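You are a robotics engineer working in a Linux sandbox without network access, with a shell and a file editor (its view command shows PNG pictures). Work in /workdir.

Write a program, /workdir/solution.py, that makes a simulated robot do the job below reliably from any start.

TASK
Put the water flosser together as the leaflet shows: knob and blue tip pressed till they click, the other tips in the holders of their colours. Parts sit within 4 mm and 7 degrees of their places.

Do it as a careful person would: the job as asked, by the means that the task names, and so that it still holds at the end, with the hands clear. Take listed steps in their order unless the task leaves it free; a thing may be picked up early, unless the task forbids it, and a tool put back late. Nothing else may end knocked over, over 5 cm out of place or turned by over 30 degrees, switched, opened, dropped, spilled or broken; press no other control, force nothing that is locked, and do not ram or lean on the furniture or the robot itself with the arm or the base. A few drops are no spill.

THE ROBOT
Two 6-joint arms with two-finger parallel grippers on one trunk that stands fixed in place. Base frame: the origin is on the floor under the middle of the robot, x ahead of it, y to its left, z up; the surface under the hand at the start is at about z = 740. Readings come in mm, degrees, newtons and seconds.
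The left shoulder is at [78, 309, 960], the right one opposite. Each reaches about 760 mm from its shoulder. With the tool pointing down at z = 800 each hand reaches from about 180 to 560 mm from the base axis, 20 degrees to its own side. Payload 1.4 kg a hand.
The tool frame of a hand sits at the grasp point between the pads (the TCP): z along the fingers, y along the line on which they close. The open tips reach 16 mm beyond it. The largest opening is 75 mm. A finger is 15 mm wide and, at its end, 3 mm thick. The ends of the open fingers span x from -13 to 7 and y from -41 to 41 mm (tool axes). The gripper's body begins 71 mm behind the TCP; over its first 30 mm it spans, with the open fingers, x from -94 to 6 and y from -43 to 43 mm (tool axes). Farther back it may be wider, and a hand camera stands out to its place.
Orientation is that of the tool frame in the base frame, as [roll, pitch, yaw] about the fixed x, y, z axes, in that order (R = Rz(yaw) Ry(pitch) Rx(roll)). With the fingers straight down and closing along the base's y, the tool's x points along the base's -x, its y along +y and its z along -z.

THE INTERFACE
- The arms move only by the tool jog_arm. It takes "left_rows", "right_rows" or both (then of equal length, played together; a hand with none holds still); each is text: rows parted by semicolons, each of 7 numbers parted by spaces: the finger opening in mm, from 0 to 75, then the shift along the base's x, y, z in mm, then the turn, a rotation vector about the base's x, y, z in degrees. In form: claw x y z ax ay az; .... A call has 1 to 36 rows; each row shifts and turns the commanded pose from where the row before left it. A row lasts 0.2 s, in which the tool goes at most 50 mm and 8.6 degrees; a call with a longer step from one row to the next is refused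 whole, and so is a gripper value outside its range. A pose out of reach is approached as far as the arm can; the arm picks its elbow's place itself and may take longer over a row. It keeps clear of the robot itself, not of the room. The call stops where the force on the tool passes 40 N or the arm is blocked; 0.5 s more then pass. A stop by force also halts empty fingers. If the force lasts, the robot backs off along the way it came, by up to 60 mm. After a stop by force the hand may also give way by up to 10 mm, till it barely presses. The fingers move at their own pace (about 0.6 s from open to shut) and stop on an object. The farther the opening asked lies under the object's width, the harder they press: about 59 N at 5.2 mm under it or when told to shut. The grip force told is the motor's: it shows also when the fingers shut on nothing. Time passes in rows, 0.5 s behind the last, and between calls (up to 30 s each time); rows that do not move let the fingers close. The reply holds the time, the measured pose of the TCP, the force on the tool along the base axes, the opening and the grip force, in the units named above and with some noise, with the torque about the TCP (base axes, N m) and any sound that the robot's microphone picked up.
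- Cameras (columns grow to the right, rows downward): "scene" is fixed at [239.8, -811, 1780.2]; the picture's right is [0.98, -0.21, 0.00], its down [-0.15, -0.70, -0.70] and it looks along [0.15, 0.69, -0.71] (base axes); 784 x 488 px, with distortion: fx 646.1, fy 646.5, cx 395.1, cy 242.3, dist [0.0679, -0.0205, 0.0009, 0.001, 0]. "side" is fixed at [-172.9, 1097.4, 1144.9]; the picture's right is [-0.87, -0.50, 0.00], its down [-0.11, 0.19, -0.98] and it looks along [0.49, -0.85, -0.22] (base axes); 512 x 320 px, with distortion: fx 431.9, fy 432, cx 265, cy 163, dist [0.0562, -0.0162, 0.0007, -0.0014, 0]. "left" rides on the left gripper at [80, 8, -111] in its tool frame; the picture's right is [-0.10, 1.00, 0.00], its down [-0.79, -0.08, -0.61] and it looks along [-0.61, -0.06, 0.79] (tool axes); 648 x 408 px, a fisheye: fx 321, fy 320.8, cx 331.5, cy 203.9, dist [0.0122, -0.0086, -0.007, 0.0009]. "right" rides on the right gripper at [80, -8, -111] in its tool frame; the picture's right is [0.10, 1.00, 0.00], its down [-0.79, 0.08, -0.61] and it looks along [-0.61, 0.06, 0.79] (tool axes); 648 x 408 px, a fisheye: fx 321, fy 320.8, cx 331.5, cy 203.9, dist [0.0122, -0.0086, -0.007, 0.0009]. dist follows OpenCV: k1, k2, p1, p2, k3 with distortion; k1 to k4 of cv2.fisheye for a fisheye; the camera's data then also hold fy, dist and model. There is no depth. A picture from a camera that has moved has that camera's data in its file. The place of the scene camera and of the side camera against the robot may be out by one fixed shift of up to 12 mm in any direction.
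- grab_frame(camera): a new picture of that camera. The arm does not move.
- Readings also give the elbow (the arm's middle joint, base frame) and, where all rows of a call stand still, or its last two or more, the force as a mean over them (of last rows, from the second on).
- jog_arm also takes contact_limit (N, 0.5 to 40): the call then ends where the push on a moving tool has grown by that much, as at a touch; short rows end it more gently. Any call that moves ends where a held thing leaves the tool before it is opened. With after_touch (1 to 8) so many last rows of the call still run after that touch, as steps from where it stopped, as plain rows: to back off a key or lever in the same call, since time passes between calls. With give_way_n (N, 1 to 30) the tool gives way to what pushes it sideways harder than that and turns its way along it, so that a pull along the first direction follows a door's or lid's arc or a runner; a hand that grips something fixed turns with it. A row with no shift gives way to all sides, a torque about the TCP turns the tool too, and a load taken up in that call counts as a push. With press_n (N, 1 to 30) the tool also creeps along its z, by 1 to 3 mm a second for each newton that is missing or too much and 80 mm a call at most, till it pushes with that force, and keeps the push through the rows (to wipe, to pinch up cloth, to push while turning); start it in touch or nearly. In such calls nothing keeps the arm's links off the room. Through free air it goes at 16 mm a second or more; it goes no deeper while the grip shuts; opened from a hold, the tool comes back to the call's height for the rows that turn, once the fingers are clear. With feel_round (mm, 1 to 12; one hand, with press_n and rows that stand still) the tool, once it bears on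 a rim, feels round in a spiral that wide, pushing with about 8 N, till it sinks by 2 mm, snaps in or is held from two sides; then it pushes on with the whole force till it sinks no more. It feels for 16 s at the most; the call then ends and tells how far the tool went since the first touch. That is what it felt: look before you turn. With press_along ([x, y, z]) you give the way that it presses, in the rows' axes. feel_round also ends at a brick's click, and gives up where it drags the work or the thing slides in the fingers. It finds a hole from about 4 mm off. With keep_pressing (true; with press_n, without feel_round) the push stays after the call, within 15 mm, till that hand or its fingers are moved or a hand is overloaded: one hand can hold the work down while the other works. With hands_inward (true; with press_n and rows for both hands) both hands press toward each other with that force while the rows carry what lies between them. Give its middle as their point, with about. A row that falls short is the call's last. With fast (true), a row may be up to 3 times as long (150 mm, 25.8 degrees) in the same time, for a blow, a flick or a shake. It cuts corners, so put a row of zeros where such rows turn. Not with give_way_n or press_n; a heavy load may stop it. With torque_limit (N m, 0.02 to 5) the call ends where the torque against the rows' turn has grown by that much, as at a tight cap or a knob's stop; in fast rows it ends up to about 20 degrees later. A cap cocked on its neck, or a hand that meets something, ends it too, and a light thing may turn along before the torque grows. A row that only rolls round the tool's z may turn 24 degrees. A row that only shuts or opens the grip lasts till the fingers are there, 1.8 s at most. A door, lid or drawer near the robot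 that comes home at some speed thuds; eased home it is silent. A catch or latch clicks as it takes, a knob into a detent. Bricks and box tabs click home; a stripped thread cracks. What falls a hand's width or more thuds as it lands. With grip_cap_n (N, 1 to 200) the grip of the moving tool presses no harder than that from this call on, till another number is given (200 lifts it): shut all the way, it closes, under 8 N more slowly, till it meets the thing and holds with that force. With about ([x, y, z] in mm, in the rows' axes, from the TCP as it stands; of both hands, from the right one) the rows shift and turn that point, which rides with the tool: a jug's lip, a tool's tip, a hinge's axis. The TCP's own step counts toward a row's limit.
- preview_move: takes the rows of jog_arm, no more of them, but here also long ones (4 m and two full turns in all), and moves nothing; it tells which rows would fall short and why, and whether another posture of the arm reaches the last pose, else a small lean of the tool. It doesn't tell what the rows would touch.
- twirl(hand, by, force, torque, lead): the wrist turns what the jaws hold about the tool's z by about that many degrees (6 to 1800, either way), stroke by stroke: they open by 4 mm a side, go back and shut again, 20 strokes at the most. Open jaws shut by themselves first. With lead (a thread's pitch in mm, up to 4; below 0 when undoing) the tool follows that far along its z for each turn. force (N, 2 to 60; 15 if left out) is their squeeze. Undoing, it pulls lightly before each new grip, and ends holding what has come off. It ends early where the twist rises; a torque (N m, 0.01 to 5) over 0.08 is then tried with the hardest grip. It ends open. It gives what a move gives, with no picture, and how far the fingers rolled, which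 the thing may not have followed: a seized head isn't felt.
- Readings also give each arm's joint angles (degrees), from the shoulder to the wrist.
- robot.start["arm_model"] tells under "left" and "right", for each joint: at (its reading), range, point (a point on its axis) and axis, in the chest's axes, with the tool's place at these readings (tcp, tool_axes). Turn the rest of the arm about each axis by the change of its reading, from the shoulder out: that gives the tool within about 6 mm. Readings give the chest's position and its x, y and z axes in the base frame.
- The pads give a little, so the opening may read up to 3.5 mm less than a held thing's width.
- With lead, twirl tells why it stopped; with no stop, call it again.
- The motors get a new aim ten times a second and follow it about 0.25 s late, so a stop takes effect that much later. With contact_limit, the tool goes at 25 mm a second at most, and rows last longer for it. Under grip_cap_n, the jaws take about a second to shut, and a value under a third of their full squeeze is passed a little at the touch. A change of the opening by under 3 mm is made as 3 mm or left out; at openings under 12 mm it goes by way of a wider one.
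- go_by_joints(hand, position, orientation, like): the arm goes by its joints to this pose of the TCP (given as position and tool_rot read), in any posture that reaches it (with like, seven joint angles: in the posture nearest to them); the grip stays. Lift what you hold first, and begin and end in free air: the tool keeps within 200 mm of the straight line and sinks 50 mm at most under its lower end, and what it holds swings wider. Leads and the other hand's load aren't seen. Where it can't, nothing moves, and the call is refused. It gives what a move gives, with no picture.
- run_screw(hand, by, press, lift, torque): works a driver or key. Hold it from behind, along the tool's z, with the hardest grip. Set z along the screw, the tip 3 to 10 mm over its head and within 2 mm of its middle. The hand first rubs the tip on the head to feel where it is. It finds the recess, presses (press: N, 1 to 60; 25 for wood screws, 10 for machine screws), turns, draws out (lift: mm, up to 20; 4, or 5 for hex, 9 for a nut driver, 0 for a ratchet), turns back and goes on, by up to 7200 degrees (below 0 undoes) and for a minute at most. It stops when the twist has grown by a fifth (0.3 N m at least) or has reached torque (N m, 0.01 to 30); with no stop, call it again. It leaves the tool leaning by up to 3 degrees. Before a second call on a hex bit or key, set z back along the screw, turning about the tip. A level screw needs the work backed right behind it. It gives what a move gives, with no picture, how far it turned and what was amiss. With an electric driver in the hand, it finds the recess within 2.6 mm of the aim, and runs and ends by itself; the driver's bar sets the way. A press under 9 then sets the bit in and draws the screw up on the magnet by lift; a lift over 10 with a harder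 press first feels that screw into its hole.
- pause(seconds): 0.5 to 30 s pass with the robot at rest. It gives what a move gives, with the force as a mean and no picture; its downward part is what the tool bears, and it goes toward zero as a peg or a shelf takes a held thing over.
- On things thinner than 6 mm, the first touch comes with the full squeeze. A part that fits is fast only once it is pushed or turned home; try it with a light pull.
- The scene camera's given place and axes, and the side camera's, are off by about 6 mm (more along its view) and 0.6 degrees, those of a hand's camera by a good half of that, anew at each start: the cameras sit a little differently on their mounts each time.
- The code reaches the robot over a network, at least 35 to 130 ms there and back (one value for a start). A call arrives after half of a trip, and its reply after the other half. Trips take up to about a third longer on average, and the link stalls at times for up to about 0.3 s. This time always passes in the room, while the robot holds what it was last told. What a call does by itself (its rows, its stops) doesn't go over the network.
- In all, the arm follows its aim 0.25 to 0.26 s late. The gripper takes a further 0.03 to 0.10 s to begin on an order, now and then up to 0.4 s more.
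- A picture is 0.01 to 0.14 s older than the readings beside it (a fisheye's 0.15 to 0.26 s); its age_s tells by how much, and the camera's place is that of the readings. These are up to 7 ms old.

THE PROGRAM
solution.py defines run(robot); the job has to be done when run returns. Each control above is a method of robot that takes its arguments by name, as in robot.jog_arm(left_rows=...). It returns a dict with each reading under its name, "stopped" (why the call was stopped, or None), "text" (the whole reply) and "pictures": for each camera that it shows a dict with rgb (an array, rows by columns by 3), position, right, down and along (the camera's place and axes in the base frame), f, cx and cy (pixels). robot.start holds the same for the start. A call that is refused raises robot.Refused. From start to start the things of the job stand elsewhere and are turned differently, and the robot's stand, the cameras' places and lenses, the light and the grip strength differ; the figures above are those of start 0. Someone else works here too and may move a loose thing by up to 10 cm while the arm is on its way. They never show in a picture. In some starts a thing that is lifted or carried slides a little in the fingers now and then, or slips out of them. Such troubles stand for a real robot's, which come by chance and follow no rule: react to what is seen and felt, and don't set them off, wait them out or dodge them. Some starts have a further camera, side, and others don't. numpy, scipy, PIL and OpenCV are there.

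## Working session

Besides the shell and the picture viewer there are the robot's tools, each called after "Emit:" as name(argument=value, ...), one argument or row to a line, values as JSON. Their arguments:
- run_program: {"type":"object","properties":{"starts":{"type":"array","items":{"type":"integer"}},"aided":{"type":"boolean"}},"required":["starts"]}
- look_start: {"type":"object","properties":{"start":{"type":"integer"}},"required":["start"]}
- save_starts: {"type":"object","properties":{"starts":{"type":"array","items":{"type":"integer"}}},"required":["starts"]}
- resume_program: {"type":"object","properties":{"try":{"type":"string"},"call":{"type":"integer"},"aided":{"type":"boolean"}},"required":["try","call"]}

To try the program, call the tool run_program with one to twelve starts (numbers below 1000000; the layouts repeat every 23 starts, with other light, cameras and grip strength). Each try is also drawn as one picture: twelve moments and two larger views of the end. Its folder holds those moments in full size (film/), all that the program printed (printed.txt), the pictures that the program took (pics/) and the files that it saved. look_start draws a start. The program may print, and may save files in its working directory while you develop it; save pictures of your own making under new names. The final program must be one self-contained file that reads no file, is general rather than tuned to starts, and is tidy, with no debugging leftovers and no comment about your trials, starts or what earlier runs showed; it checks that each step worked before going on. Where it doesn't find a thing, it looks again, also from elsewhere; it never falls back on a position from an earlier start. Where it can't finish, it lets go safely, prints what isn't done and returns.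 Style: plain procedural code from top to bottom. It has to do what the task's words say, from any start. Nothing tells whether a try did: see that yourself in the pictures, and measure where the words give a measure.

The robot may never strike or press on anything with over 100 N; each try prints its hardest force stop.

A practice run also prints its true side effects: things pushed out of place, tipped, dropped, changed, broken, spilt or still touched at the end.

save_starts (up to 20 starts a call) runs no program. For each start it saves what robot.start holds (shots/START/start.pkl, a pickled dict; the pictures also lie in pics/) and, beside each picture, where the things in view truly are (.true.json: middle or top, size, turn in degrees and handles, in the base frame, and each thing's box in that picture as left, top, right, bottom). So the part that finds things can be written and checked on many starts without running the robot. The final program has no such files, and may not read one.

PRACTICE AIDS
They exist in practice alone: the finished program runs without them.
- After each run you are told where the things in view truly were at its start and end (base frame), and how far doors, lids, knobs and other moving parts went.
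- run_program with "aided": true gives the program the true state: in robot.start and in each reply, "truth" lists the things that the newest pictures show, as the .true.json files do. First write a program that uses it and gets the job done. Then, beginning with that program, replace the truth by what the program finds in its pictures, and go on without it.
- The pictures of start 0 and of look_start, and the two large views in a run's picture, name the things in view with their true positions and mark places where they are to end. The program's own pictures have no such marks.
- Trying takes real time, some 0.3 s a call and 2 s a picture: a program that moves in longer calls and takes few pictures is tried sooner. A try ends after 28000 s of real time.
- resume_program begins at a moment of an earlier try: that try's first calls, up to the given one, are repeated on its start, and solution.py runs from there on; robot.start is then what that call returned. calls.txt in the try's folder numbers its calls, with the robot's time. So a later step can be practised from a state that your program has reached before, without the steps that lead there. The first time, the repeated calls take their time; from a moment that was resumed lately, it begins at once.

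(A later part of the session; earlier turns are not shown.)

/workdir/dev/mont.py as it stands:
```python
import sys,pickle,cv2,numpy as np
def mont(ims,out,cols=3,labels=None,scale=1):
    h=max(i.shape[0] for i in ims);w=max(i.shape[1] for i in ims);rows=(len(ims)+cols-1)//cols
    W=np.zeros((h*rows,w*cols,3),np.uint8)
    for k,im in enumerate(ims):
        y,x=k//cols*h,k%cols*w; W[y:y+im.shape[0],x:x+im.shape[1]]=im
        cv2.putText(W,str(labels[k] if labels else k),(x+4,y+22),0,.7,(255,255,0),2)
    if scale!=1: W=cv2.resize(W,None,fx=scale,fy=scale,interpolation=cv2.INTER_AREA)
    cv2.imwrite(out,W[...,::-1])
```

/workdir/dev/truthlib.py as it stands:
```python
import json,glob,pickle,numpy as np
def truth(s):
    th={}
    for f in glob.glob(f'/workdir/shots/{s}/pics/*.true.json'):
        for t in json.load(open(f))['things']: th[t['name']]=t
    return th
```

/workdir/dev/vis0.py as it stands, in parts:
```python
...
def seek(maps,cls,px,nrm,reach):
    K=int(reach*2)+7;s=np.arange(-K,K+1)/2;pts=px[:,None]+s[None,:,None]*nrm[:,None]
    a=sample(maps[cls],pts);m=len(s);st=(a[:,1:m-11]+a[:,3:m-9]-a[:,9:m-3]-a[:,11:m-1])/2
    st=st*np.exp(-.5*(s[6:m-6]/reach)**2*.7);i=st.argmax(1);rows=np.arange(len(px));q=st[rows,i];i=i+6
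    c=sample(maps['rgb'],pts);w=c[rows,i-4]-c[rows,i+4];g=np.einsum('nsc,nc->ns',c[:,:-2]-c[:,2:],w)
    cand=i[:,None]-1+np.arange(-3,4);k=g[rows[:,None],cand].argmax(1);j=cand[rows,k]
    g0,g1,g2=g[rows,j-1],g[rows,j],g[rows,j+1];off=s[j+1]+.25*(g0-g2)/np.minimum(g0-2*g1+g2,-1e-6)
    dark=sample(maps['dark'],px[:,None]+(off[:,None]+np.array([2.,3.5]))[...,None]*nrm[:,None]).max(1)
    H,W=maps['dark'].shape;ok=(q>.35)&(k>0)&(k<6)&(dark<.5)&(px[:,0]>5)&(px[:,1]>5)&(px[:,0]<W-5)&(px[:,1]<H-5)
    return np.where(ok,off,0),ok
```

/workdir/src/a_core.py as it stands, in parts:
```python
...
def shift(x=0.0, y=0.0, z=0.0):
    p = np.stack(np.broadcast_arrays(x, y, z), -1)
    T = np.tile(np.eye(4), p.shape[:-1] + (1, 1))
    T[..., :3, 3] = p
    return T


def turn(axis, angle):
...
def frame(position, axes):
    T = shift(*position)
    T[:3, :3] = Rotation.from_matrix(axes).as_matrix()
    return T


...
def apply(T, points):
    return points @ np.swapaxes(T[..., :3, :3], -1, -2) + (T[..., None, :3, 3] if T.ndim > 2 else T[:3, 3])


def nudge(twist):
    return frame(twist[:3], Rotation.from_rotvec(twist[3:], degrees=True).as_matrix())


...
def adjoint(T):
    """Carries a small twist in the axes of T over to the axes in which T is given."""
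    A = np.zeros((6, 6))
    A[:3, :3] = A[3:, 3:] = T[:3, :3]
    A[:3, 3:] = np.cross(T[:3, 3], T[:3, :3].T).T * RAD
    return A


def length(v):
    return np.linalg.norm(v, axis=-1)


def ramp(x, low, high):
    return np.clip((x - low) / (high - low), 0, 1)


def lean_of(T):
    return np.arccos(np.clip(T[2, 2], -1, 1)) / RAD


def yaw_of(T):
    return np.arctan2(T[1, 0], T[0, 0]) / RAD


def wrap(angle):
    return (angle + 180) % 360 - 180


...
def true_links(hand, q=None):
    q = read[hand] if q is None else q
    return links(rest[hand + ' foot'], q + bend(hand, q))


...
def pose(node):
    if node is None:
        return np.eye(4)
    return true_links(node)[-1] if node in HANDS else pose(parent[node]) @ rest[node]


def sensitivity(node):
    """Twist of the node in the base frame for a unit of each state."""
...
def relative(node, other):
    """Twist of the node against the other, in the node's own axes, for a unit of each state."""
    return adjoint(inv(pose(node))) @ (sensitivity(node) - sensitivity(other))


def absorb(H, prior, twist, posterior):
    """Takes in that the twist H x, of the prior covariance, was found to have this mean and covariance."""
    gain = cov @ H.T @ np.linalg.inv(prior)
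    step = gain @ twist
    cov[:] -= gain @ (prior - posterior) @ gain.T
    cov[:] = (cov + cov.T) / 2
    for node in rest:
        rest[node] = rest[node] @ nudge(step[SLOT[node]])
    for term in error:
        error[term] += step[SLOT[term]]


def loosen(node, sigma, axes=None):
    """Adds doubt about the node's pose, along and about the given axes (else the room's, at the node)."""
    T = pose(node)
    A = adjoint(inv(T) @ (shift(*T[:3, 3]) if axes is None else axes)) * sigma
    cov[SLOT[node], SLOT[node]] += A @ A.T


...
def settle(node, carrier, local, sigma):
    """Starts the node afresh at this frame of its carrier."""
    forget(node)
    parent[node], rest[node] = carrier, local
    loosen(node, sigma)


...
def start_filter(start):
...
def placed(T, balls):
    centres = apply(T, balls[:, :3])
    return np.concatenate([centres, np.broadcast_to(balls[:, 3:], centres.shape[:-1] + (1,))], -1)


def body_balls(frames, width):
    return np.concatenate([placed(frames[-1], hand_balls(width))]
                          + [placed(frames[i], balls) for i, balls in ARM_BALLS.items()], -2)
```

View /tmp/a.png

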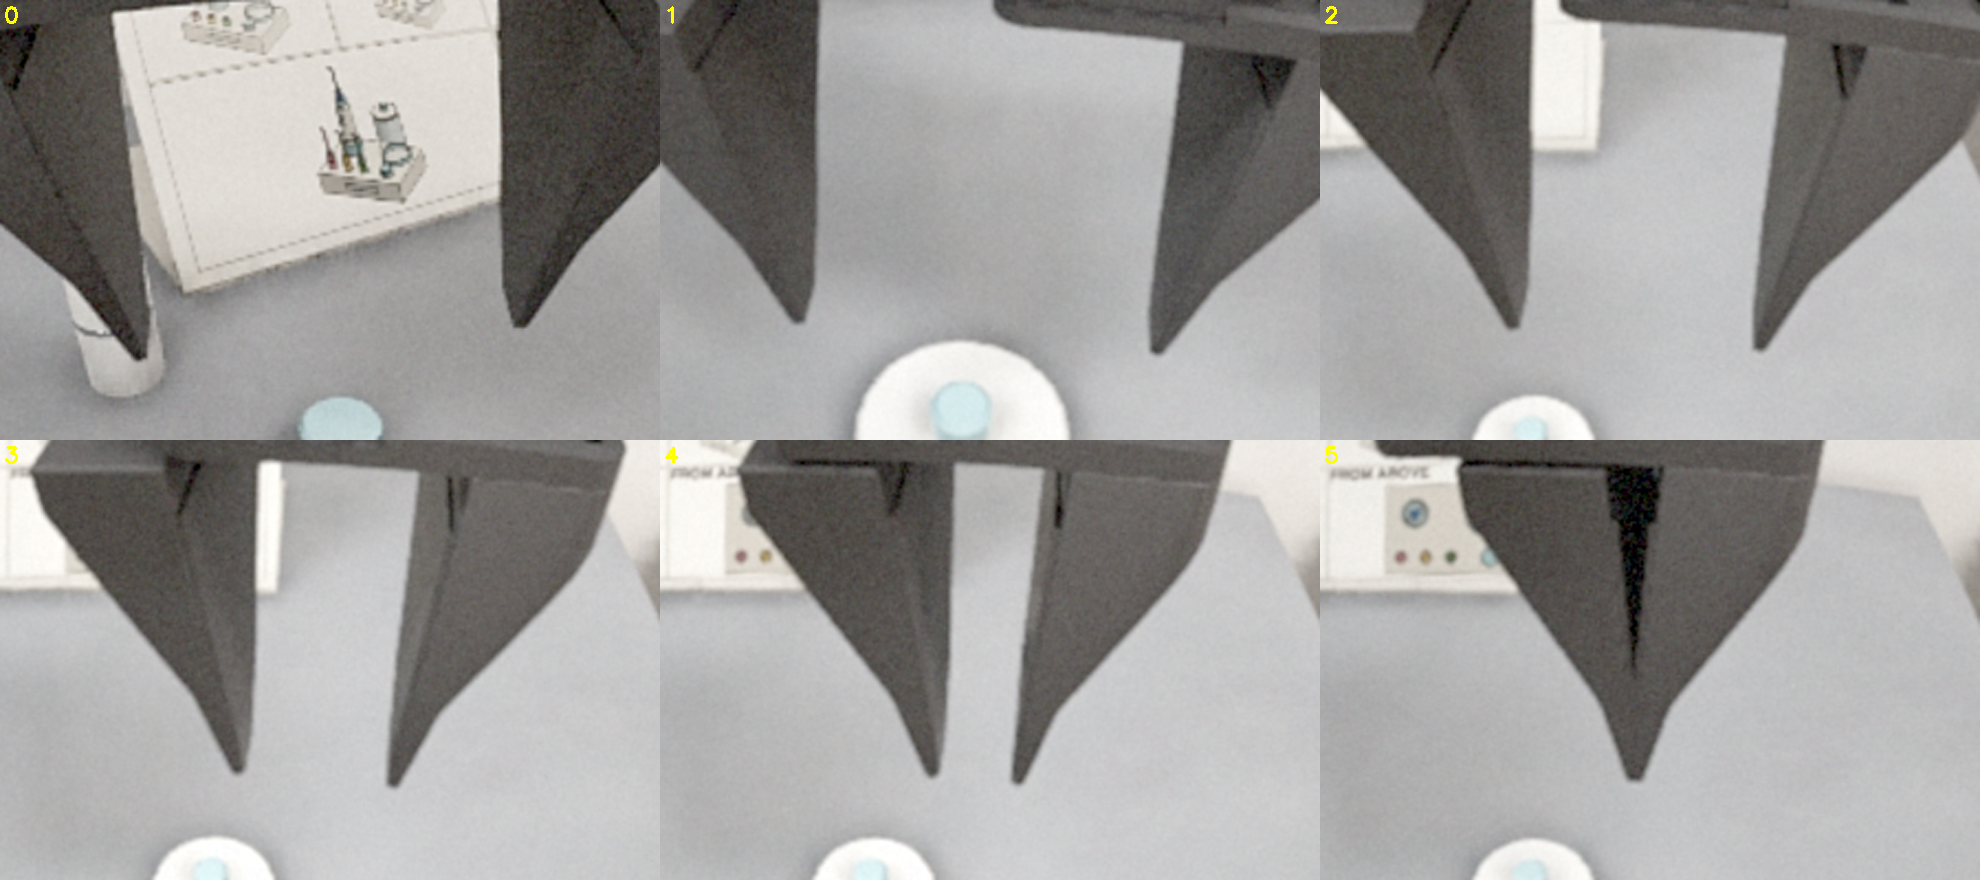

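```bash
cd /workdir/src; cat > b_vision.py <<'E'


# ---------------------------------------------------------------- pictures

COLOURS = ('dark', 'white', 'steel', 'wood', 'teal') + TIPS
PICTURE_NOISE = np.diag(np.square([.1, .1, .1, .15, .15, .15]))
FINGERTIP = np.array([6.5, 1.2, 16])
missing = set()     # things that weren't where they should have shown


def project(picture, points):
    x, y, z = np.moveaxis(points, -1, 0)
    k = picture['dist']
    if picture['model'] == 'fisheye':
        r = np.hypot(x, y) + 1e-9
        t = np.minimum(np.arctan2(r, z), 1.5)
        s = t * t
        gain = t * (1 + s * (k[0] + s * (k[1] + s * (k[2] + s * k[3])))) / r
        a, b = x * gain, y * gain
    else:
        x, y = x / np.maximum(z, 1), y / np.maximum(z, 1)
        s = np.minimum(x * x + y * y, 1.5)
        gain = 1 + s * (k[0] + s * (k[1] + s * k[4]))
        a = x * gain + 2 * k[2] * x * y + k[3] * (s + 2 * x * x)
        b = y * gain + 2 * k[3] * x * y + k[2] * (s + 2 * y * y)
    return np.stack([picture['cx'] + picture['f'] * a, picture['cy'] + picture['fy'] * b], -1)


def sample(image, pixels):
    flat = pixels.reshape(-1, 2).astype(np.float32)
    grid = np.pad(flat, ((0, 1024 - len(flat) % 1024), (0, 0))).reshape(-1, 1024, 2)
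    values = cv2.remap(image, grid, None, cv2.INTER_LINEAR).reshape((-1,) + image.shape[2:])
    return values[:len(flat)].reshape(pixels.shape[:-1] + image.shape[2:])


def shade(view, colour, pixels):
    """How well the pixels match the colour; colour is an index into COLOURS, or an array of them."""
    height, width = view['rgb'].shape[:2]
    row = np.clip(pixels[..., 1], 0, height - 1) + height * np.asarray(colour)
    return sample(view['colours'], np.stack([np.clip(pixels[..., 0], 0, width - 1), row], -1))


def pixels_of(view, points):
    return project(view['picture'], apply(inv(pose(view['node'])), points))


def make_view(picture, camera):
    """Soft colour maps, measured against the table's own colour, and a mask of what the robot leaves free."""
    rgb = picture['rgb'].astype(np.float32)
    view = dict(picture=picture, node=camera if camera == 'scene' else camera + ' camera',
                rgb=cv2.GaussianBlur(rgb, (0, 0), .6))
    log = np.log(cv2.GaussianBlur(rgb, (0, 0), .7) + 10)
    tones = np.dstack([log[..., 0] - log[..., 1], log[..., 2] - log[..., 1], log.mean(2)])
    free = cv2.erode((cv2.blur(rgb.max(2), (9, 9)) > 0).astype(np.float32), np.ones((9, 9)), borderValue=0)
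    for hand in HANDS:
        balls = placed(inv(pose(view['node'])), body_balls(true_links(hand), opening[hand]))
        for ball in balls[(balls[:, 2] > 50) & (hand != camera)]:
            centre = project(picture, ball[:3]).astype(int)
            cv2.circle(free, centre.tolist(), int(picture['f'] * ball[3] / ball[2]) + 2, 0, -1)
    spots = pixels_of(view, np.mgrid[340:760:12, -450:500:12, TABLE:TABLE + 1].reshape(3, -1).T)
    table = sample(tones, spots[sample(free, spots) > .9])
    table = table[table[:, 2] > 4]
    if len(table) < 20:
        return None
    table = table[np.abs(table[:, 2] - np.sort(table[:, 2])[len(table) // 2]) < .3]
    u, v, light = np.moveaxis(tones - np.median(table, 0), 2, 0)
    maps = dict(dark=ramp(light, -.7, -1), steel=ramp(light, .4, .1),
                white=ramp(np.abs(u - .04), .14, .08) * ramp(np.abs(v + .05), .2, .12) * ramp(light, .05, .3),
                wood=ramp(u, .1, .18) * ramp(-v, .2, .32) * ramp(u + .4 * v, -.05, .03),
                teal=ramp(-u, .04, .1) * ramp(v - .55 * u, -.03, .03) * ramp(v + .3 * u, .2, .1),
                blue=ramp(v, .2, .35) * ramp(-u, .15, .3), green=ramp(-u, .08, .2) * ramp(-v, .15, .3),
                yellow=ramp(-v, .4, .6) * ramp(u + .4 * v, .03, -.05), pink=ramp(u, .15, .3) * ramp(v + .2 * u, -.1, 0))
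    black = maps['dark'] * ramp(np.hypot(u, v), .4, .25)
    view['free'] = free * (1 - cv2.dilate(cv2.morphologyEx(black, cv2.MORPH_OPEN, np.ones((3, 3))), np.ones((5, 5))))
    view['colours'] = np.vstack([maps[colour] for colour in COLOURS]).astype(np.float32)
    return view


def round_outline(solid, eye, step):
    """Points, tangents and outward directions of a round solid's edges, about its middle."""
    radius, _, half = solid['half']
    far, bearing = np.hypot(*eye[:2]), np.arctan2(eye[1], eye[0])
    up, pieces = np.array([0, 0, 1.0]), []
    rims = [(radius, half, eye[2] < half, 1, 1), (radius, -half, eye[2] > -half, 1, -1)]
    if solid['bore']:
        rims += [(solid['bore'], half, True, -1, 1), (solid['bore'], -half, False, -1, 0)]
    for r, z, near, outward, upward in rims if radius > 2.5 else []:
        span = np.arccos(min(1, r / far))
        span = span if near else np.pi - span
        count = int(2 * span * r / step) + 2
        a = bearing + (0 if near else np.pi) + span * np.linspace(-1, 1, 2 * count + 1)[1::2]
        e = np.c_[np.cos(a), np.sin(a), 0 * a]
        pieces.append((r * e + z * up, np.cross(up, e), outward * e + upward * up))
    for side in (-1, 1) if far > radius else ():
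        a = bearing + side * np.arccos(radius / far)
        e = np.array([np.cos(a), np.sin(a), 0])
        count = int(2 * half / step * far / length(eye)) + 1
        z = half * np.linspace(-1, 1, 2 * count + 1)[1::2]
        pieces.append((radius * e + np.outer(z, up), np.tile(up, (count, 1)), np.tile(e, (count, 1))))
    return pieces


def brick_outline(solid, eye, step):
    """The same for a brick with rounded edges."""
    fillet, core, pieces = solid['fillet'], solid['half'] - solid['fillet'], []
    for i, a, b, side in itertools.product(range(3), (-1, 1), (-1, 1), (-1, 1)):
        along, signs = np.eye(3)[i], np.roll([0, a, b], i)
        sight = (eye - signs * core) * (1 - along)
        ratio = min(1, fillet / length(sight))
        sight = sight / length(sight)
        e = sight * ratio + side * np.cross(along, sight) * np.sqrt(1 - ratio ** 2)
        if (e * signs > 0).sum() == 2 and core[i] > 6:
            count = int(core[i] / step) + 1
            s = (core[i] - 5) * np.linspace(-1, 1, 2 * count + 1)[1::2]
            pieces.append((signs * core + fillet * e + np.outer(s, along), np.tile(along, (count, 1)),
                           np.tile(e, (count, 1))))
    return pieces


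def hidden_by(solid, eye, points):
    """Whether the solid lies between the eye and the points; all in the frame of its thing."""
    origin, rays = eye - solid['middle'], points - eye
    rays = np.where(np.abs(rays) < 1e-9, 1e-9, rays)
    half = solid['half'] - (.1 if solid['round'] else .3 + .4 * solid['fillet'])
    a, b = (-half - origin) / rays, (half - origin) / rays
    enter = np.maximum(np.minimum(a, b).max(1), 0)
    leave = np.minimum(np.maximum(a, b).min(1), 1 - .7 / length(rays))
    if not solid['round']:
        return enter < leave
    nearest = np.clip(-(rays[:, :2] @ origin[:2]) / (rays[:, :2] ** 2).sum(1), enter, leave)
    first, least, last = (length(origin[:2] + t[:, None] * rays[:, :2]) for t in (enter, nearest, leave))
    return (enter < leave) & (least < half[0] - .1) & (np.maximum(first, last) > solid['bore'] + .2)


def hidden(view, points, frames, colour=None):
    """Whether any of these things (or only their solids of one colour) hides the points."""
    eye, out = pose(view['node'])[:3, 3], np.zeros(len(points), bool)
    for name, T in frames.items():
        back = inv(T)
        local_eye, local = apply(back, eye), apply(back, points)
        for solid in SOLIDS[name]:
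            if solid['colour'] and colour in (None, solid['colour']):
                out |= hidden_by(solid, local_eye, local)
    return out


def known(*left_out):
    return {name: pose(name) for name in THINGS if name in rest and name not in left_out}


def outline(view, name, T):
    """The edges that the thing would show at T, in its own frame."""
    eye = apply(inv(T), pose(view['node'])[:3, 3])
    step = max(1, 3 * length(eye) / view['picture']['f'])
    pieces = []
    for i, solid in enumerate(SOLIDS[name]):
        edges = round_outline if solid['round'] else brick_outline
        for points, along, outward in edges(solid, eye - solid['middle'], step) if solid['colour'] else []:
            tags = np.tile([i, COLOURS.index(solid['colour'])], (len(points), 1))
            pieces.append((points + solid['middle'], along, outward, tags))
    points, along, outward, tags = (np.concatenate(part) for part in zip(*pieces))
    across = np.cross(along, points - eye)
    across *= (np.sign((across * outward).sum(1)) / length(across))[:, None]
    shown = ~hidden(view, apply(T, points), {**known(*missing), name: T})
    return dict(points=points[shown], along=along[shown], across=across[shown],
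                solid=tags[shown, 0], colour=tags[shown, 1])


def contrast(view, edges, T, moves, gap):
    """How much more of their colour lies inside the edges than outside, for each move of the thing."""
    pick = slice(None, None, len(edges['points']) // 120 + 1)
    points, across = edges['points'][pick], edges['across'][pick]
    inner, outer = (pixels_of(view, apply(T, points + s * gap * across) + moves[:, None]) for s in (-1, 1))
    steps = shade(view, edges['colour'][pick], inner) - shade(view, edges['colour'][pick], outer)
    free = sample(view['free'], outer)
    return (steps * free).sum(1) / np.maximum(free.sum(1), .6 * len(points) + 1)


def seek(view, colour, pixels, normals, reach):
    """Distance along each normal to the edge at which its colour ends, and whether there is one."""
    s = np.arange(-int(2 * reach) - 7, int(2 * reach) + 8) / 2
    line = pixels[:, None] + s[:, None] * normals[:, None]
    match, rgb, rows = shade(view, colour[:, None], line), sample(view['rgb'], line), np.arange(len(line))
    drop = (match[:, 1:-11] + match[:, 3:-9] - match[:, 9:-3] - match[:, 11:-1]) / 2
    drop *= np.exp(-.35 * (s[6:-6] / reach) ** 2)
    i = drop.argmax(1) + 6
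    slope = np.einsum('nsc,nc->ns', rgb[:, :-2] - rgb[:, 2:], rgb[rows, i - 4] - rgb[rows, i + 4])
    peak = slope[rows[:, None], i[:, None] + np.arange(-4, 3)].argmax(1)
    j = i - 4 + peak
    before, top, after = slope[rows, j - 1], slope[rows, j], slope[rows, j + 1]
    offset = np.clip(s[j + 1] + .25 * (before - after) / np.minimum(before - 2 * top + after, -1e-6), s[0], s[-1])
    free = sample(view['free'], pixels + offset[:, None] * normals)
    return offset, (drop.max(1) > .35) & (peak > 0) & (peak < 6) & (free > .5)


def linearise(view, T, points, normals):
    """How far the points' pixels go along their normals for each part of a twist of their frame."""
    pixels = pixels_of(view, apply(T, points[:, None] + .01 * np.vstack([np.zeros(3), np.eye(3)])))
    gradient = np.einsum('nkc,nc->nk', pixels[:, 1:] - pixels[:, :1], normals) / .01
    return np.c_[gradient, np.cross(points, gradient) * RAD]


def fit(view, name, T, prior, twist, reaches):
    """Draws the thing's outline onto the picture's edges, starting from T moved by the twist."""
    count = len(SOLIDS[name])
    weight = np.eye(6 + count) / .25 ** 2
    weight[:6, :6] = np.linalg.inv(prior)
    state = np.r_[twist, np.zeros(count)]
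    for n, reach in enumerate(reaches):
        now = T @ nudge(state[:6])
        if n in (0, 2):
            edges = outline(view, name, now)
        points = edges['points']
        pixels = pixels_of(view, apply(now, points))
        tangents = pixels_of(view, apply(now, points + .1 * edges['along'])) - pixels
        normals = tangents[:, ::-1] * [1, -1] / (length(tangents)[:, None] + 1e-12)
        outward = pixels_of(view, apply(now, points + .1 * edges['across'])) - pixels
        normals *= np.sign((outward * normals).sum(1))[:, None]
        offset, found = seek(view, edges['colour'], pixels, normals, reach)
        J = np.c_[linearise(view, now, points, normals), np.eye(count)[edges['solid']]]
        target = offset + J[:, :6] @ state[:6]
        share = found * np.minimum(1, 14 / (np.bincount(edges['solid'], found, count) + 1))[edges['solid']]
        for _ in range(4):
            w = share / .3 ** 2 / (1 + ((target - J @ state) / max(.6, reach / 3)) ** 2) / max(1, reach / 3) ** 2
            posterior = np.linalg.inv(weight + J.T @ (w[:, None] * J))
            state = posterior @ (J.T @ (w * target))
    agree = found & (np.abs(target - J @ state) < 1)
    due = agree | (sample(view['free'], pixels) > .5)
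    inside = shade(view, edges['colour'], pixels - 1.5 * normals) > .4
    blends = inside & (shade(view, edges['colour'], pixels + 2 * normals) > .4)
    return dict(twist=state[:6], posterior=posterior[:6, :6], agree=agree.sum(), due=due.sum(), total=len(points),
                support=agree.sum() / max(1, (agree | due & ~blends).sum()),
                surprise=np.sqrt(state[:6] @ weight[:6, :6] @ state[:6]))


def middle_of(name):
    return np.mean([solid['middle'] for solid in SOLIDS[name] if solid['colour']], 0)


def match(view, name, T, prior):
    """The best fit of a thing that is near T, by a search across the line of sight where the doubt is wide."""
    middle = middle_of(name)
    sight = middle - apply(inv(T), pose(view['node'])[:3, 3])
    pixel = length(sight) / view['picture']['f']
    plane = np.linalg.svd(sight[None])[2][1:]
    A = plane @ adjoint(shift(*-middle))[:3]
    spread = A @ prior @ A.T
    doubt = np.sqrt(np.linalg.eigvalsh(spread)[1]) / pixel
    if doubt < 1.3:
        return fit(view, name, T, prior, np.zeros(6), (4, 3, 2))
    span = min(3.5 * doubt, 60)
    steps = np.mgrid[-1:1:41j, -1:1:41j].reshape(2, -1).T * span * pixel
    scores = contrast(view, outline(view, name, T), T, steps @ plane @ T[:3, :3].T, max(1.5, span / 16) * pixel)
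    best = steps[np.argmax(scores - .01 * (steps @ np.linalg.inv(spread) * steps).sum(1))]
    reaches = (10, 7, 5, 3, 2) if name in ('base', 'block', 'leaflet') else (5, 4, 3, 2)
    return fit(view, name, T, prior, prior @ A.T @ np.linalg.solve(spread, best), reaches)


def convincing(result):
    return result['support'] > .55 and result['agree'] >= max(10, .25 * result['due']) and result['surprise'] < 6


def track(view, name):
    """Updates the thing from the view. Tells whether it was seen, and notes it as missing where it should have been."""
    T = pose(name)
    edges = outline(view, name, T)
    if (sample(view['free'], pixels_of(view, apply(T, edges['points']))) > .5).sum() < 12:
        return False
    H = relative(name, view['node'])
    for slack in ([0] * 6, [8, 8, .5, .5, .5, 6] if parent[name] is None else [3, 3, 5, 4, 4, 4]):
        A = adjoint(inv(T) @ shift(*T[:3, 3])) * slack
        prior = H @ cov @ H.T + A @ A.T + PICTURE_NOISE
        result = match(view, name, T, prior)
        if convincing(result):
            loosen(name, slack)
            absorb(H, prior, result['twist'], result['posterior'])
            missing.discard(name)
            return True
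    if result['due'] > max(16, .6 * result['total']) and result['support'] < .4:
        missing.add(name)
    return False


def check_fingers(view, hand):
    """Finds the ends of the open fingers in the hand's own picture, which tells how the camera sits."""
    T, H = pose(hand), relative(hand, view['node'])
    down, across = np.arange(-32, 32, .5), np.arange(-32, 32, .5)
    rows, offsets = [], []
    for side in (-1, 1):
        end = (FINGERTIP + [0, opening[hand] / 2, 0]) * [1, side, 1]
        pixel, root = pixels_of(view, apply(T, np.array([end, end - [4, 0, 10]])))
        axes = np.array([pixel - root, (pixel - root)[::-1] * [1, -1]]) / length(pixel - root)
        dark = shade(view, COLOURS.index('dark'), pixel + down[:, None, None] * axes[0] + across[:, None] * axes[1])
        last = np.argmax(dark.sum(1) < 3)
        if last < 8 or dark[last + 4:last + 20].sum() > 3 or dark[last - 4].sum() > 24:
            return False
        offsets += [down[last], np.average(across, weights=dark[last - 4:last].sum(0))]
        rows.append(linearise(view, T, np.array([end, end]), axes))
    J, prior = np.vstack(rows), H @ cov @ H.T + PICTURE_NOISE
    posterior = np.linalg.inv(np.linalg.inv(prior) + J.T @ J / .7 ** 2)
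    absorb(H, prior, posterior @ J.T @ offsets / .7 ** 2, posterior)
    return True


# How a thing may rest on the table, the yaws to try, the solids by whose colour it is looked for, the grid's step.
STANDING = [(shift(), [0])]
SEARCHES = {
    'base': ([(shift(), range(0, 360, 8))], (0, 1, 2), 4),
    'block': ([(shift(), range(0, 180, 6))], (0,), 5),
    'leaflet': ([(LEAFLET_LEAN, range(-114, -65, 4))], (0,), 12),
    'tank': (STANDING + [(shift(z=29) @ turn('y', 90), range(0, 180, 10))], (0,), 4),
    'wand': (STANDING + [(shift(z=15) @ turn('y', 90), range(0, 360, 6))], (0,), 3),
    'lid': (STANDING, (0,), 3),
    'knob': (STANDING + [(shift(z=13) @ turn('y', 90), range(0, 180, 20))], (0,), 3),
    **{tip: ([(shift(z=7) @ turn('y', 92), range(0, 360, 5))], (0,), 2) for tip in TIPS},
}


def guesses(view, name, stances, anchors, step, area):
    """Poses at which the thing's outline suits the picture, best first."""
    grid = np.mgrid[area[0]:area[1]:step, area[2]:area[3]:step, 0:1].reshape(3, -1).T
    eye, others, out = pose(view['node'])[:3, 3], known(name, *missing), []
    for (stance, yaws), anchor in itertools.product(stances, anchors):
        solid = SOLIDS[name][anchor]
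        spots = grid + [0, 0, TABLE + apply(stance, solid['middle'])[2]]
        pixels = pixels_of(view, spots)
        spots = spots[shade(view, COLOURS.index(solid['colour']), pixels) * sample(view['free'], pixels) > .5]
        spots = spots[~hidden(view, eye + 2 * (spots - eye), others, solid['colour'])]
        cells = np.unique(spots[:, :2] // (40 * step), axis=0, return_inverse=True)[1].ravel()
        for cell, yaw in itertools.product(np.unique(cells), yaws):
            group = spots[cells == cell]
            centre = group.mean(0)
            T = shift(*centre) @ turn('z', yaw) @ frame([0, 0, 0], stance[:3, :3]) @ shift(*-solid['middle'])
            edges = outline(view, name, T)
            if len(edges['points']) > 10:
                gap = max(.6 * step, 1.5 * length(centre - eye) / view['picture']['f'])
                scores = contrast(view, edges, T, group - centre, gap)
                out.append((scores.max(), shift(*(group[scores.argmax()] - centre)) @ T))
    return [T for score, T in sorted(out, key=lambda guess: -guess[0]) if score > .15]


def search(view, name, fallen=False):
    """Looks for the thing all over the view, or near where it was; takes the best place that the outline bears out."""
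    stances, anchors, step = SEARCHES[name]
    area = np.array([180, 1000, -620, 620])
    if name in rest and not fallen:
        area = np.repeat(pose(name)[:2, 3], 2) + [-230, 230, -230, 230]
    options = []
    if name in TIPS and 'block' in rest:
        options += [('block', pose('block') @ hole, [.4, .4, .4, 2, 2, 1]) for hole in BLOCK_HOLES]
    if name not in TIPS or fallen:
        options += [(None, T, [step, step, .3, 1, 1, 6] if lean_of(T) > 1 else [step, step, .2, .2, .2, 6])
                    for T in guesses(view, name, stances if fallen else stances[:1], anchors, step, area)[:5]]
    best, score = None, .5
    for carrier, T, sigma in options:
        A = adjoint(inv(T) @ shift(*T[:3, 3])) * sigma
        H = adjoint(inv(T)) @ (sensitivity(carrier) - sensitivity(view['node']))
        result = fit(view, name, T, H @ cov @ H.T + A @ A.T + PICTURE_NOISE, np.zeros(6), (6, 4, 3, 2))
        if convincing(result) and result['agree'] / max(result['due'], .7 * result['total']) > score:
            score = result['agree'] / max(result['due'], .7 * result['total'])
            best = carrier, T, sigma, result
    if best is None:
        return False
    carrier, T, sigma, result = best
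    settle(name, carrier, inv(pose(carrier)) @ T, sigma)
    H = relative(name, view['node'])
    absorb(H, H @ cov @ H.T + PICTURE_NOISE, result['twist'], result['posterior'])
    missing.discard(name)
    return True
E
cat > ../dev/lib.py <<'E'
import sys,pickle,time,glob,json
sys.path.insert(0,'/workdir/dev')
from mont import mont
from truthlib import truth
def load(g,*parts):
    for f in sorted(glob.glob('/workdir/src/[a-z]_*.py')):
        if not parts or f.split('/')[-1][0] in parts: exec(compile(open(f).read(),f,'exec'),g)
    exec(compile(open('/workdir/dev/tools.py').read(),'/workdir/dev/tools.py','exec'),g)
E
cat > ../dev/tools.py <<'E'
np.set_printoptions(precision=2,suppress=True,linewidth=200)
KEY={'flosser base':'base','tip block':'block','flosser tank':'tank','flosser tank lid':'lid','flosser wand':'wand','pressure knob':'knob','leaflet':'leaflet',**{t+' flosser tip':t for t in TIPS}}
def true_poses(things):
    P={}
    for t in things:
        k=KEY.get(t['name'])
        if not k: continue
        T=shift(*t['centre'][:2],t['foot_top_z'][0])@turn('z',t['yaw'])
        if k in TIPS: T=T@shift(0,2.2,0)
        if k=='leaflet': T=T@shift(0,-96,0)@LEAFLET_LEAN
        P[k]=T
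    return P
def reset():
    cov[:]=0;parent.clear();rest.clear();read.clear();missing.clear()
    for v in error.values(): v[:]=0
def overlay(view,s=1):
    im=cv2.resize(view['picture']['rgb'],None,fx=s,fy=s,interpolation=cv2.INTER_CUBIC)
    for n,T in known().items():
        e=outline(view,n,T)
        for p in pixels_of(view,apply(T,e['points'])):
            if np.abs(p).max()<3000: cv2.circle(im,tuple(int(v) for v in np.round((p+.5)*s-.5)),0 if s<2 else 1,(255,0,255) if n in missing else (255,0,0),-1)
    return im if view['node']=='scene' else np.ascontiguousarray(im[::-1,::-1])
def errs(P):
    o=[]
    for n in THINGS:
        if n not in rest: o.append(n+':NONE')
        elif n in P:
            d=pose(n)[:3,3]-P[n][:3,3]; y=wrap(2*(yaw_of(pose(n))-yaw_of(P[n])))/2 if n=='block' else wrap(yaw_of(pose(n))-yaw_of(P[n]))
            o.append('%s:%.0f'%(n,length(d))+('/%.0f'%y if n in('base','block','leaflet') else '')+('!!' if length(d)>22 else '')+('?' if n in missing else ''))
    return ' '.join(o)
E
cat > ../dev/t_det.py <<'E'
from lib import *
load(globals(),'a','b')
ims=[]
for s in [int(a) for a in sys.argv[1:]] or range(23):
    reset(); d=pickle.load(open(f'/workdir/shots/{s}/start.pkl','rb')); start_filter(d); t=time.time()
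    v=make_view(d['pictures']['scene'],'scene')
    for n in THINGS: search(v,n)
    print(s,'%.1fs'%(time.time()-t),errs(true_poses(truth(s).values())),flush=True); ims.append(overlay(v))
mont(ims[:12],'/tmp/a.png',cols=3,scale=.85)
if ims[12:]: mont(ims[12:],'/tmp/b.png',cols=3,scale=.85)
E
cd ../dev; python t_det.py
```

```text
0 3.4s base:5/-0 block:5/0 tank:NONE wand:8 lid:7 knob:6 blue:NONE green:5 yellow:95!! pink:5
1 1.7s base:10/0 block:9/1 tank:10 wand:8 lid:9 knob:8 blue:NONE green:NONE yellow:8 pink:NONE
2 3.0s base:0/-0 block:1/0 tank:1 wand:2 lid:1 knob:2 blue:1 green:1 yellow:2 pink:1
3 2.9s base:15/0 block:12/0 tank:18 wand:NONE lid:17 knob:131!! blue:NONE green:11 yellow:11 pink:11
4 3.3s base:16/0 block:18/0 tank:NONE wand:NONE lid:17 knob:17 blue:NONE green:18 yellow:73!! pink:17
5 3.5s base:5/0 block:4/0 tank:3 wand:4 lid:5 knob:5 blue:4 green:5 yellow:86!! pink:4
6 2.6s base:12/0 block:13/-0 tank:NONE wand:12 lid:11 knob:NONE blue:13 green:13 yellow:80!! pink:13
7 2.8s base:11/1 block:41/1!! tank:15 wand:14 lid:15 knob:17 blue:NONE green:NONE yellow:NONE pink:NONE
8 2.4s base:15/-1 block:20/-2 tank:16 wand:NONE lid:13 knob:17 blue:NONE green:19 yellow:82!! pink:18
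9 3.7s base:15/-0 block:12/0 tank:15 wand:NONE lid:14 knob:15 blue:NONE green:NONE yellow:NONE pink:12
10 3.7s base:14/-1 block:15/1 tank:NONE wand:16 lid:15 knob:14 blue:16 green:NONE yellow:79!! pink:15
11 2.2s base:9/-1 block:8/-0 tank:7 wand:7 lid:11 knob:10 blue:NONE green:8 yellow:87!! pink:8
12 2.9s base:16/-1 block:21/-1 tank:NONE wand:20 lid:15 knob:17 blue:NONE green:20 yellow:78!! pink:20
13 2.5s base:8/1 block:5/1 leaflet:3/1 tank:12 wand:8 lid:9 knob:9 blue:NONE green:6 yellow:85!! pink:6
14 3.2s base:8/-1 block:6/-1 tank:11 wand:NONE lid:8 knob:13 blue:NONE green:6 yellow:94!! pink:6
15 3.5s base:23/0!! block:22/0 tank:23!! wand:NONE lid:24!! knob:415!! blue:NONE green:21 yellow:92!! pink:21
16 4.3s base:6/1 block:3/1 tank:6 wand:7 lid:3 knob:8 blue:NONE green:3 yellow:89!! pink:2
17 4.2s base:6/-0 block:5/0 tank:5 wand:4 lid:7 knob:5 blue:5 green:5 yellow:86!! pink:5
18 2.8s base:15/0 block:17/0 tank:15 wand:17 lid:16 knob:16 blue:NONE green:16 yellow:98!! pink:16
19 2.9s base:NONE block:6/-0 tank:9 wand:NONE lid:8 knob:349!! blue:NONE green:6 yellow:93!! pink:5
20 5.2s base:18/1 block:16/1 tank:22 wand:19 lid:25!! knob:23!! blue:NONE green:16 yellow:86!! pink:16
21 4.1s base:18/1 block:15/1 tank:22!! wand:22!! lid:16 knob:20 blue:15 green:15 yellow:75!! pink:15
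22 3.7s base:5/-0 block:4/-0 tank:7 wand:5 lid:6 knob:6 blue:4 green:4 yellow:87!! pink:4
```

```bash
cd /workdir/dev; cat > t_col.py <<'E'
from lib import *
load(globals(),'a','b')
import re
src=open('/workdir/src/b_vision.py').read().replace("    maps = dict(dark","    view['uvl']=np.dstack([u,v,light]).astype(np.float32)\n    maps = dict(dark")
exec(src)
D={}
crops=[]
for s in range(23):
    reset(); d=pickle.load(open(f'/workdir/shots/{s}/start.pkl','rb')); start_filter(d)
    P=true_poses(truth(s).values())
    for n in P: settle(n,None,P[n],[.5]*6)
    for c in ('scene','left','right'):
        v=make_view(d['pictures'][c],c)
        if v is None: print(s,c,'none');continue
        ok=[n for n in THINGS if n in rest and track(v,n)]
        print(s,c,ok,missing); missing.clear()
        if len(ok)<2: continue
        eye=pose(v['node'])[:3,3]
        for n in P:
            if n=='leaflet': continue
            for i,so in enumerate(SOLIDS[n]):
                if not so['colour']: continue
                pts=np.random.uniform(-1,1,(60,3))*so['half']*.5
                if so['round'] and so['bore']:
                    a=np.random.uniform(0,7,60); r=(so['bore']+so['half'][0])/2; pts=np.c_[r*np.cos(a),r*np.sin(a),0*a+so['half'][2]-1]
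                W=apply(pose(n),pts+so['middle']); px=pixels_of(v,W)
                m=(sample(v['free'],px)>.5)&~hidden(v,W,known(n))
                if m.sum()>20: D.setdefault(so['colour']+'/'+(n if n not in TIPS else 'tip%d'%i),[]).append((s,c,sample(v['uvl'],px[m])))
        if c=='scene':
            for n in ('block','wand','tank'):
                p=pixels_of(v,pose(n)[:3,3]+[0,0,40]); crops.append(cv2.resize(cv2.getRectSubPix(d['pictures'][c]['rgb'],(100,100) if n=='block' else (50,100),tuple(map(float,p))),None,fx=2.4,fy=2.4,interpolation=cv2.INTER_CUBIC))
pickle.dump(D,open('/tmp/D.pkl','wb'))
mont([np.hstack(crops[i:i+3]) for i in range(0,len(crops),3)],'/tmp/b.png',cols=4)
im=np.full((1000,1300,3),255,np.uint8);col=dict(white=(120,120,120),steel=(0,0,0),wood=(140,70,0),teal=(0,200,200),blue=(0,0,255),green=(0,160,0),yellow=(230,200,0),pink=(255,0,160))
for g in np.arange(-2,2,.2):
    cv2.line(im,(int(750+g*400),0),(int(750+g*400),1000),(220,220,220));cv2.line(im,(0,int(350-g*400)),(1300,int(350-g*400)),(220,220,220));cv2.putText(im,'%.1f'%g,(int(750+g*400),990),0,.4,(0,0,0));cv2.putText(im,'%.1f'%g,(0,int(350-g*400)),0,.4,(0,0,0))
for k,L in D.items():
    a=np.array([np.median(x[2],0) for x in L]); print(k,len(L),np.percentile(a,[5,50,95],axis=0).T.tolist().__repr__()[:0],*np.percentile(a,[5,50,95],axis=0).T)
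    for x in L:
        for u,v_,l in x[2][:12]: cv2.circle(im,(int(750+u*400),int(350-v_*400)),1 if x[1]=='scene' else 2,(120,160,255) if 'tank' in k else col[k.split('/')[0]],-1)
cv2.imwrite('/tmp/a.png',im[...,::-1])
E
python t_col.py
```

```text
0 scene ['base', 'block', 'tank', 'wand', 'lid', 'knob', 'green', 'pink'] set()
0 left ['base', 'block', 'tank', 'knob', 'blue', 'yellow', 'pink'] set()
0 right ['lid'] set()
1 scene ['base', 'block', 'tank', 'wand', 'lid', 'knob', 'yellow'] set()
1 left ['block', 'tank', 'wand', 'knob', 'blue', 'green', 'yellow', 'pink'] set()
1 right ['base', 'tank', 'lid'] set()
2 scene ['base', 'block', 'tank', 'wand', 'lid', 'knob', 'blue', 'green', 'yellow', 'pink'] set()
2 left ['base', 'block', 'wand', 'knob'] set()
2 right ['base', 'lid'] set()
3 scene ['base', 'block', 'tank', 'lid', 'knob', 'green', 'yellow', 'pink'] {'blue'}
3 left ['base', 'block', 'wand', 'blue', 'green', 'yellow', 'pink'] set()
3 right ['base', 'block', 'lid', 'knob', 'green', 'pink'] set()
4 scene ['base', 'block', 'lid', 'knob', 'green', 'yellow', 'pink'] {'wand'}
4 left ['base', 'block', 'blue', 'green', 'yellow', 'pink'] set()
4 right ['base', 'block', 'tank', 'lid', 'knob', 'green', 'yellow', 'pink'] set()
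5 scene ['base', 'block', 'tank', 'wand', 'lid', 'knob', 'green', 'yellow', 'pink'] set()
5 left ['base', 'block', 'blue', 'yellow'] set()
5 right ['tank', 'lid', 'knob'] set()
6 scene ['base', 'block', 'wand', 'lid', 'blue', 'green', 'yellow', 'pink'] set()
6 left ['base', 'block', 'wand', 'lid', 'blue', 'green', 'yellow', 'pink'] set()
6 right ['base', 'tank', 'wand', 'knob'] set()
7 scene ['base', 'block', 'tank', 'wand', 'lid', 'knob', 'blue', 'green', 'yellow', 'pink'] set()
7 left ['block', 'blue', 'yellow'] set()
7 right ['base', 'tank'] set()
8 scene ['base', 'block', 'tank', 'lid', 'knob', 'green', 'yellow', 'pink'] {'wand'}
8 left ['base', 'block', 'knob', 'blue', 'green', 'yellow', 'pink'] set()
8 right ['base', 'tank', 'lid', 'knob'] set()
9 scene ['base', 'block', 'tank', 'lid', 'knob', 'pink'] {'green'}
9 left ['base', 'block', 'tank', 'wand', 'lid', 'knob', 'blue', 'green', 'yellow', 'pink'] set()
9 right ['base', 'block', 'tank', 'lid', 'knob', 'blue', 'yellow'] set()
10 scene ['base', 'block', 'tank', 'wand', 'lid', 'knob', 'green', 'pink'] {'blue'}
10 left ['base', 'block', 'wand', 'green', 'pink'] {'blue'}
10 right [] set()
11 scene ['base', 'block', 'tank', 'wand', 'lid', 'knob', 'blue', 'green', 'pink'] set()
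11 left ['base', 'block', 'tank', 'wand', 'blue', 'green', 'pink'] set()
11 right ['base', 'tank', 'lid', 'knob'] set()
12 scene ['base', 'block', 'tank', 'wand', 'lid', 'knob', 'green', 'pink'] set()
12 left ['base', 'block', 'blue', 'yellow'] set()
12 right ['base', 'block', 'wand', 'lid', 'knob'] set()
13 scene ['base', 'block', 'leaflet', 'tank', 'wand', 'lid', 'knob', 'green', 'yellow', 'pink'] {'blue'}
13 left ['base', 'block', 'leaflet', 'wand', 'blue', 'green', 'yellow', 'pink'] set()
13 right ['base', 'leaflet', 'tank', 'lid', 'knob'] set()
14 scene ['base', 'block', 'tank', 'lid', 'knob', 'green', 'yellow', 'pink'] set()
14 left ['base', 'block', 'tank', 'wand', 'lid', 'blue', 'green', 'yellow', 'pink'] set()
14 right ['base', 'block', 'tank', 'wand', 'lid', 'knob', 'green', 'yellow', 'pink'] {'blue'}
15 scene ['base', 'block', 'tank', 'lid', 'knob', 'blue', 'green', 'yellow', 'pink'] set()
15 left ['base', 'block', 'tank', 'wand', 'blue', 'green', 'yellow', 'pink'] set()
15 right ['base', 'tank', 'wand', 'lid', 'knob'] set()
16 scene ['base', 'block', 'tank', 'wand', 'lid', 'knob', 'blue', 'green', 'yellow', 'pink'] set()
16 left ['block', 'yellow'] set()
16 right ['base', 'lid', 'knob'] set()
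17 scene ['base', 'block', 'tank', 'wand', 'lid', 'knob', 'blue', 'green', 'yellow', 'pink'] set()
17 left ['base', 'block', 'tank', 'wand', 'knob', 'blue', 'green', 'yellow', 'pink'] set()
17 right ['lid', 'knob'] set()
18 scene ['base', 'block', 'tank', 'wand', 'lid', 'knob', 'green', 'yellow', 'pink'] set()
18 left ['block', 'yellow'] set()
18 right ['base', 'wand', 'lid', 'knob'] set()
19 scene ['tank', 'lid', 'knob', 'green', 'yellow', 'pink'] {'wand'}
19 left ['base', 'block', 'tank', 'wand', 'lid', 'knob', 'blue', 'green', 'yellow', 'pink'] set()
19 right ['base', 'block', 'lid', 'pink'] set()
20 scene ['base', 'block', 'tank', 'wand', 'lid', 'knob', 'green', 'yellow', 'pink'] {'blue'}
20 left ['base', 'block', 'green', 'yellow', 'pink'] set()
20 right ['base', 'block', 'tank', 'knob', 'green', 'pink'] set()
21 scene ['base', 'block', 'tank', 'wand', 'lid', 'knob', 'blue', 'green', 'yellow', 'pink'] set()
21 left ['block', 'lid', 'yellow'] set()
21 right ['base', 'block', 'tank', 'lid', 'knob', 'green', 'pink'] set()
22 scene ['base', 'block', 'tank', 'wand', 'lid', 'knob', 'blue', 'green', 'yellow', 'pink'] set()
22 left ['block', 'yellow'] set()
22 right ['base', 'lid', 'knob'] set()
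green/base 48  [-0.72 -0.64 -0.45] [-0.86 -0.78 -0.56] [-0.96 -0.73 -0.56]
yellow/base 48  [0.15 0.21 0.25] [-1.25 -1.09 -0.84] [-0.55 -0.3  -0.07]
pink/base 47  [0.47 0.58 0.68] [0.13 0.18 0.2 ] [-0.39 -0.16 -0.01]
white/base 54  [-0.02  0.01  0.04] [-0.05 -0.03  0.  ] [0.28 0.43 0.56]
teal/base 101  [-0.2  -0.14 -0.1 ] [-0.02  0.    0.03] [0.06 0.24 0.37]
steel/base 47  [0.   0.02 0.05] [-0.06 -0.04 -0.02] [-0.13  0.11  0.23]
teal/lid 40  [-0.22 -0.19 -0.16] [-0.01  0.01  0.03] [0.01 0.25 0.42]
white/lid 42  [-0.06 -0.01  0.02] [-0.05 -0.02 -0.  ] [0.22 0.41 0.51]
teal/wand 38  [-0.23 -0.19 -0.12] [-0.01  0.01  0.04] [-0.04  0.26  0.42]
white/wand 41  [0.01 0.02 0.05] [-0.08 -0.05 -0.03] [0.03 0.32 0.45]
pink/tip0 44  [0.53 0.65 0.81] [0.08 0.16 0.2 ] [-0.77 -0.26  0.03]
pink/tip1 41  [0.42 0.57 0.66] [-0.11 -0.01  0.12] [-0.55 -0.3  -0.13]
yellow/tip0 48  [0.17 0.25 0.34] [-1.58 -1.25 -0.95] [-0.88 -0.37 -0.06]
yellow/tip1 46  [0.15 0.21 0.3 ] [-1.2  -0.71 -0.33] [-0.47 -0.2  -0.05]
green/tip0 44  [-0.73 -0.64 -0.39] [-1.19 -0.92 -0.57] [-1.6  -0.93 -0.56]
green/tip1 41  [-0.48 -0.2   0.11] [-0.99 -0.79 -0.26] [-1.05 -0.76 -0.54]
teal/knob 45  [-0.22 -0.19 -0.12] [-0.01  0.01  0.04] [0.02 0.34 0.47]
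blue/tip0 48  [-0.74 -0.58 -0.3 ] [0.41 0.58 0.64] [-1.46 -0.83 -0.55]
blue/tip1 46  [-0.38 -0.03  0.22] [-0.1   0.28  0.5 ] [-0.98 -0.65 -0.39]
wood/block 49  [0.2  0.26 0.32] [-0.48 -0.44 -0.38] [-0.37 -0.02  0.06]
teal/tank 38  [-0.17 -0.14 -0.1 ] [0.04 0.06 0.07] [-0.35 -0.2  -0.01]
```

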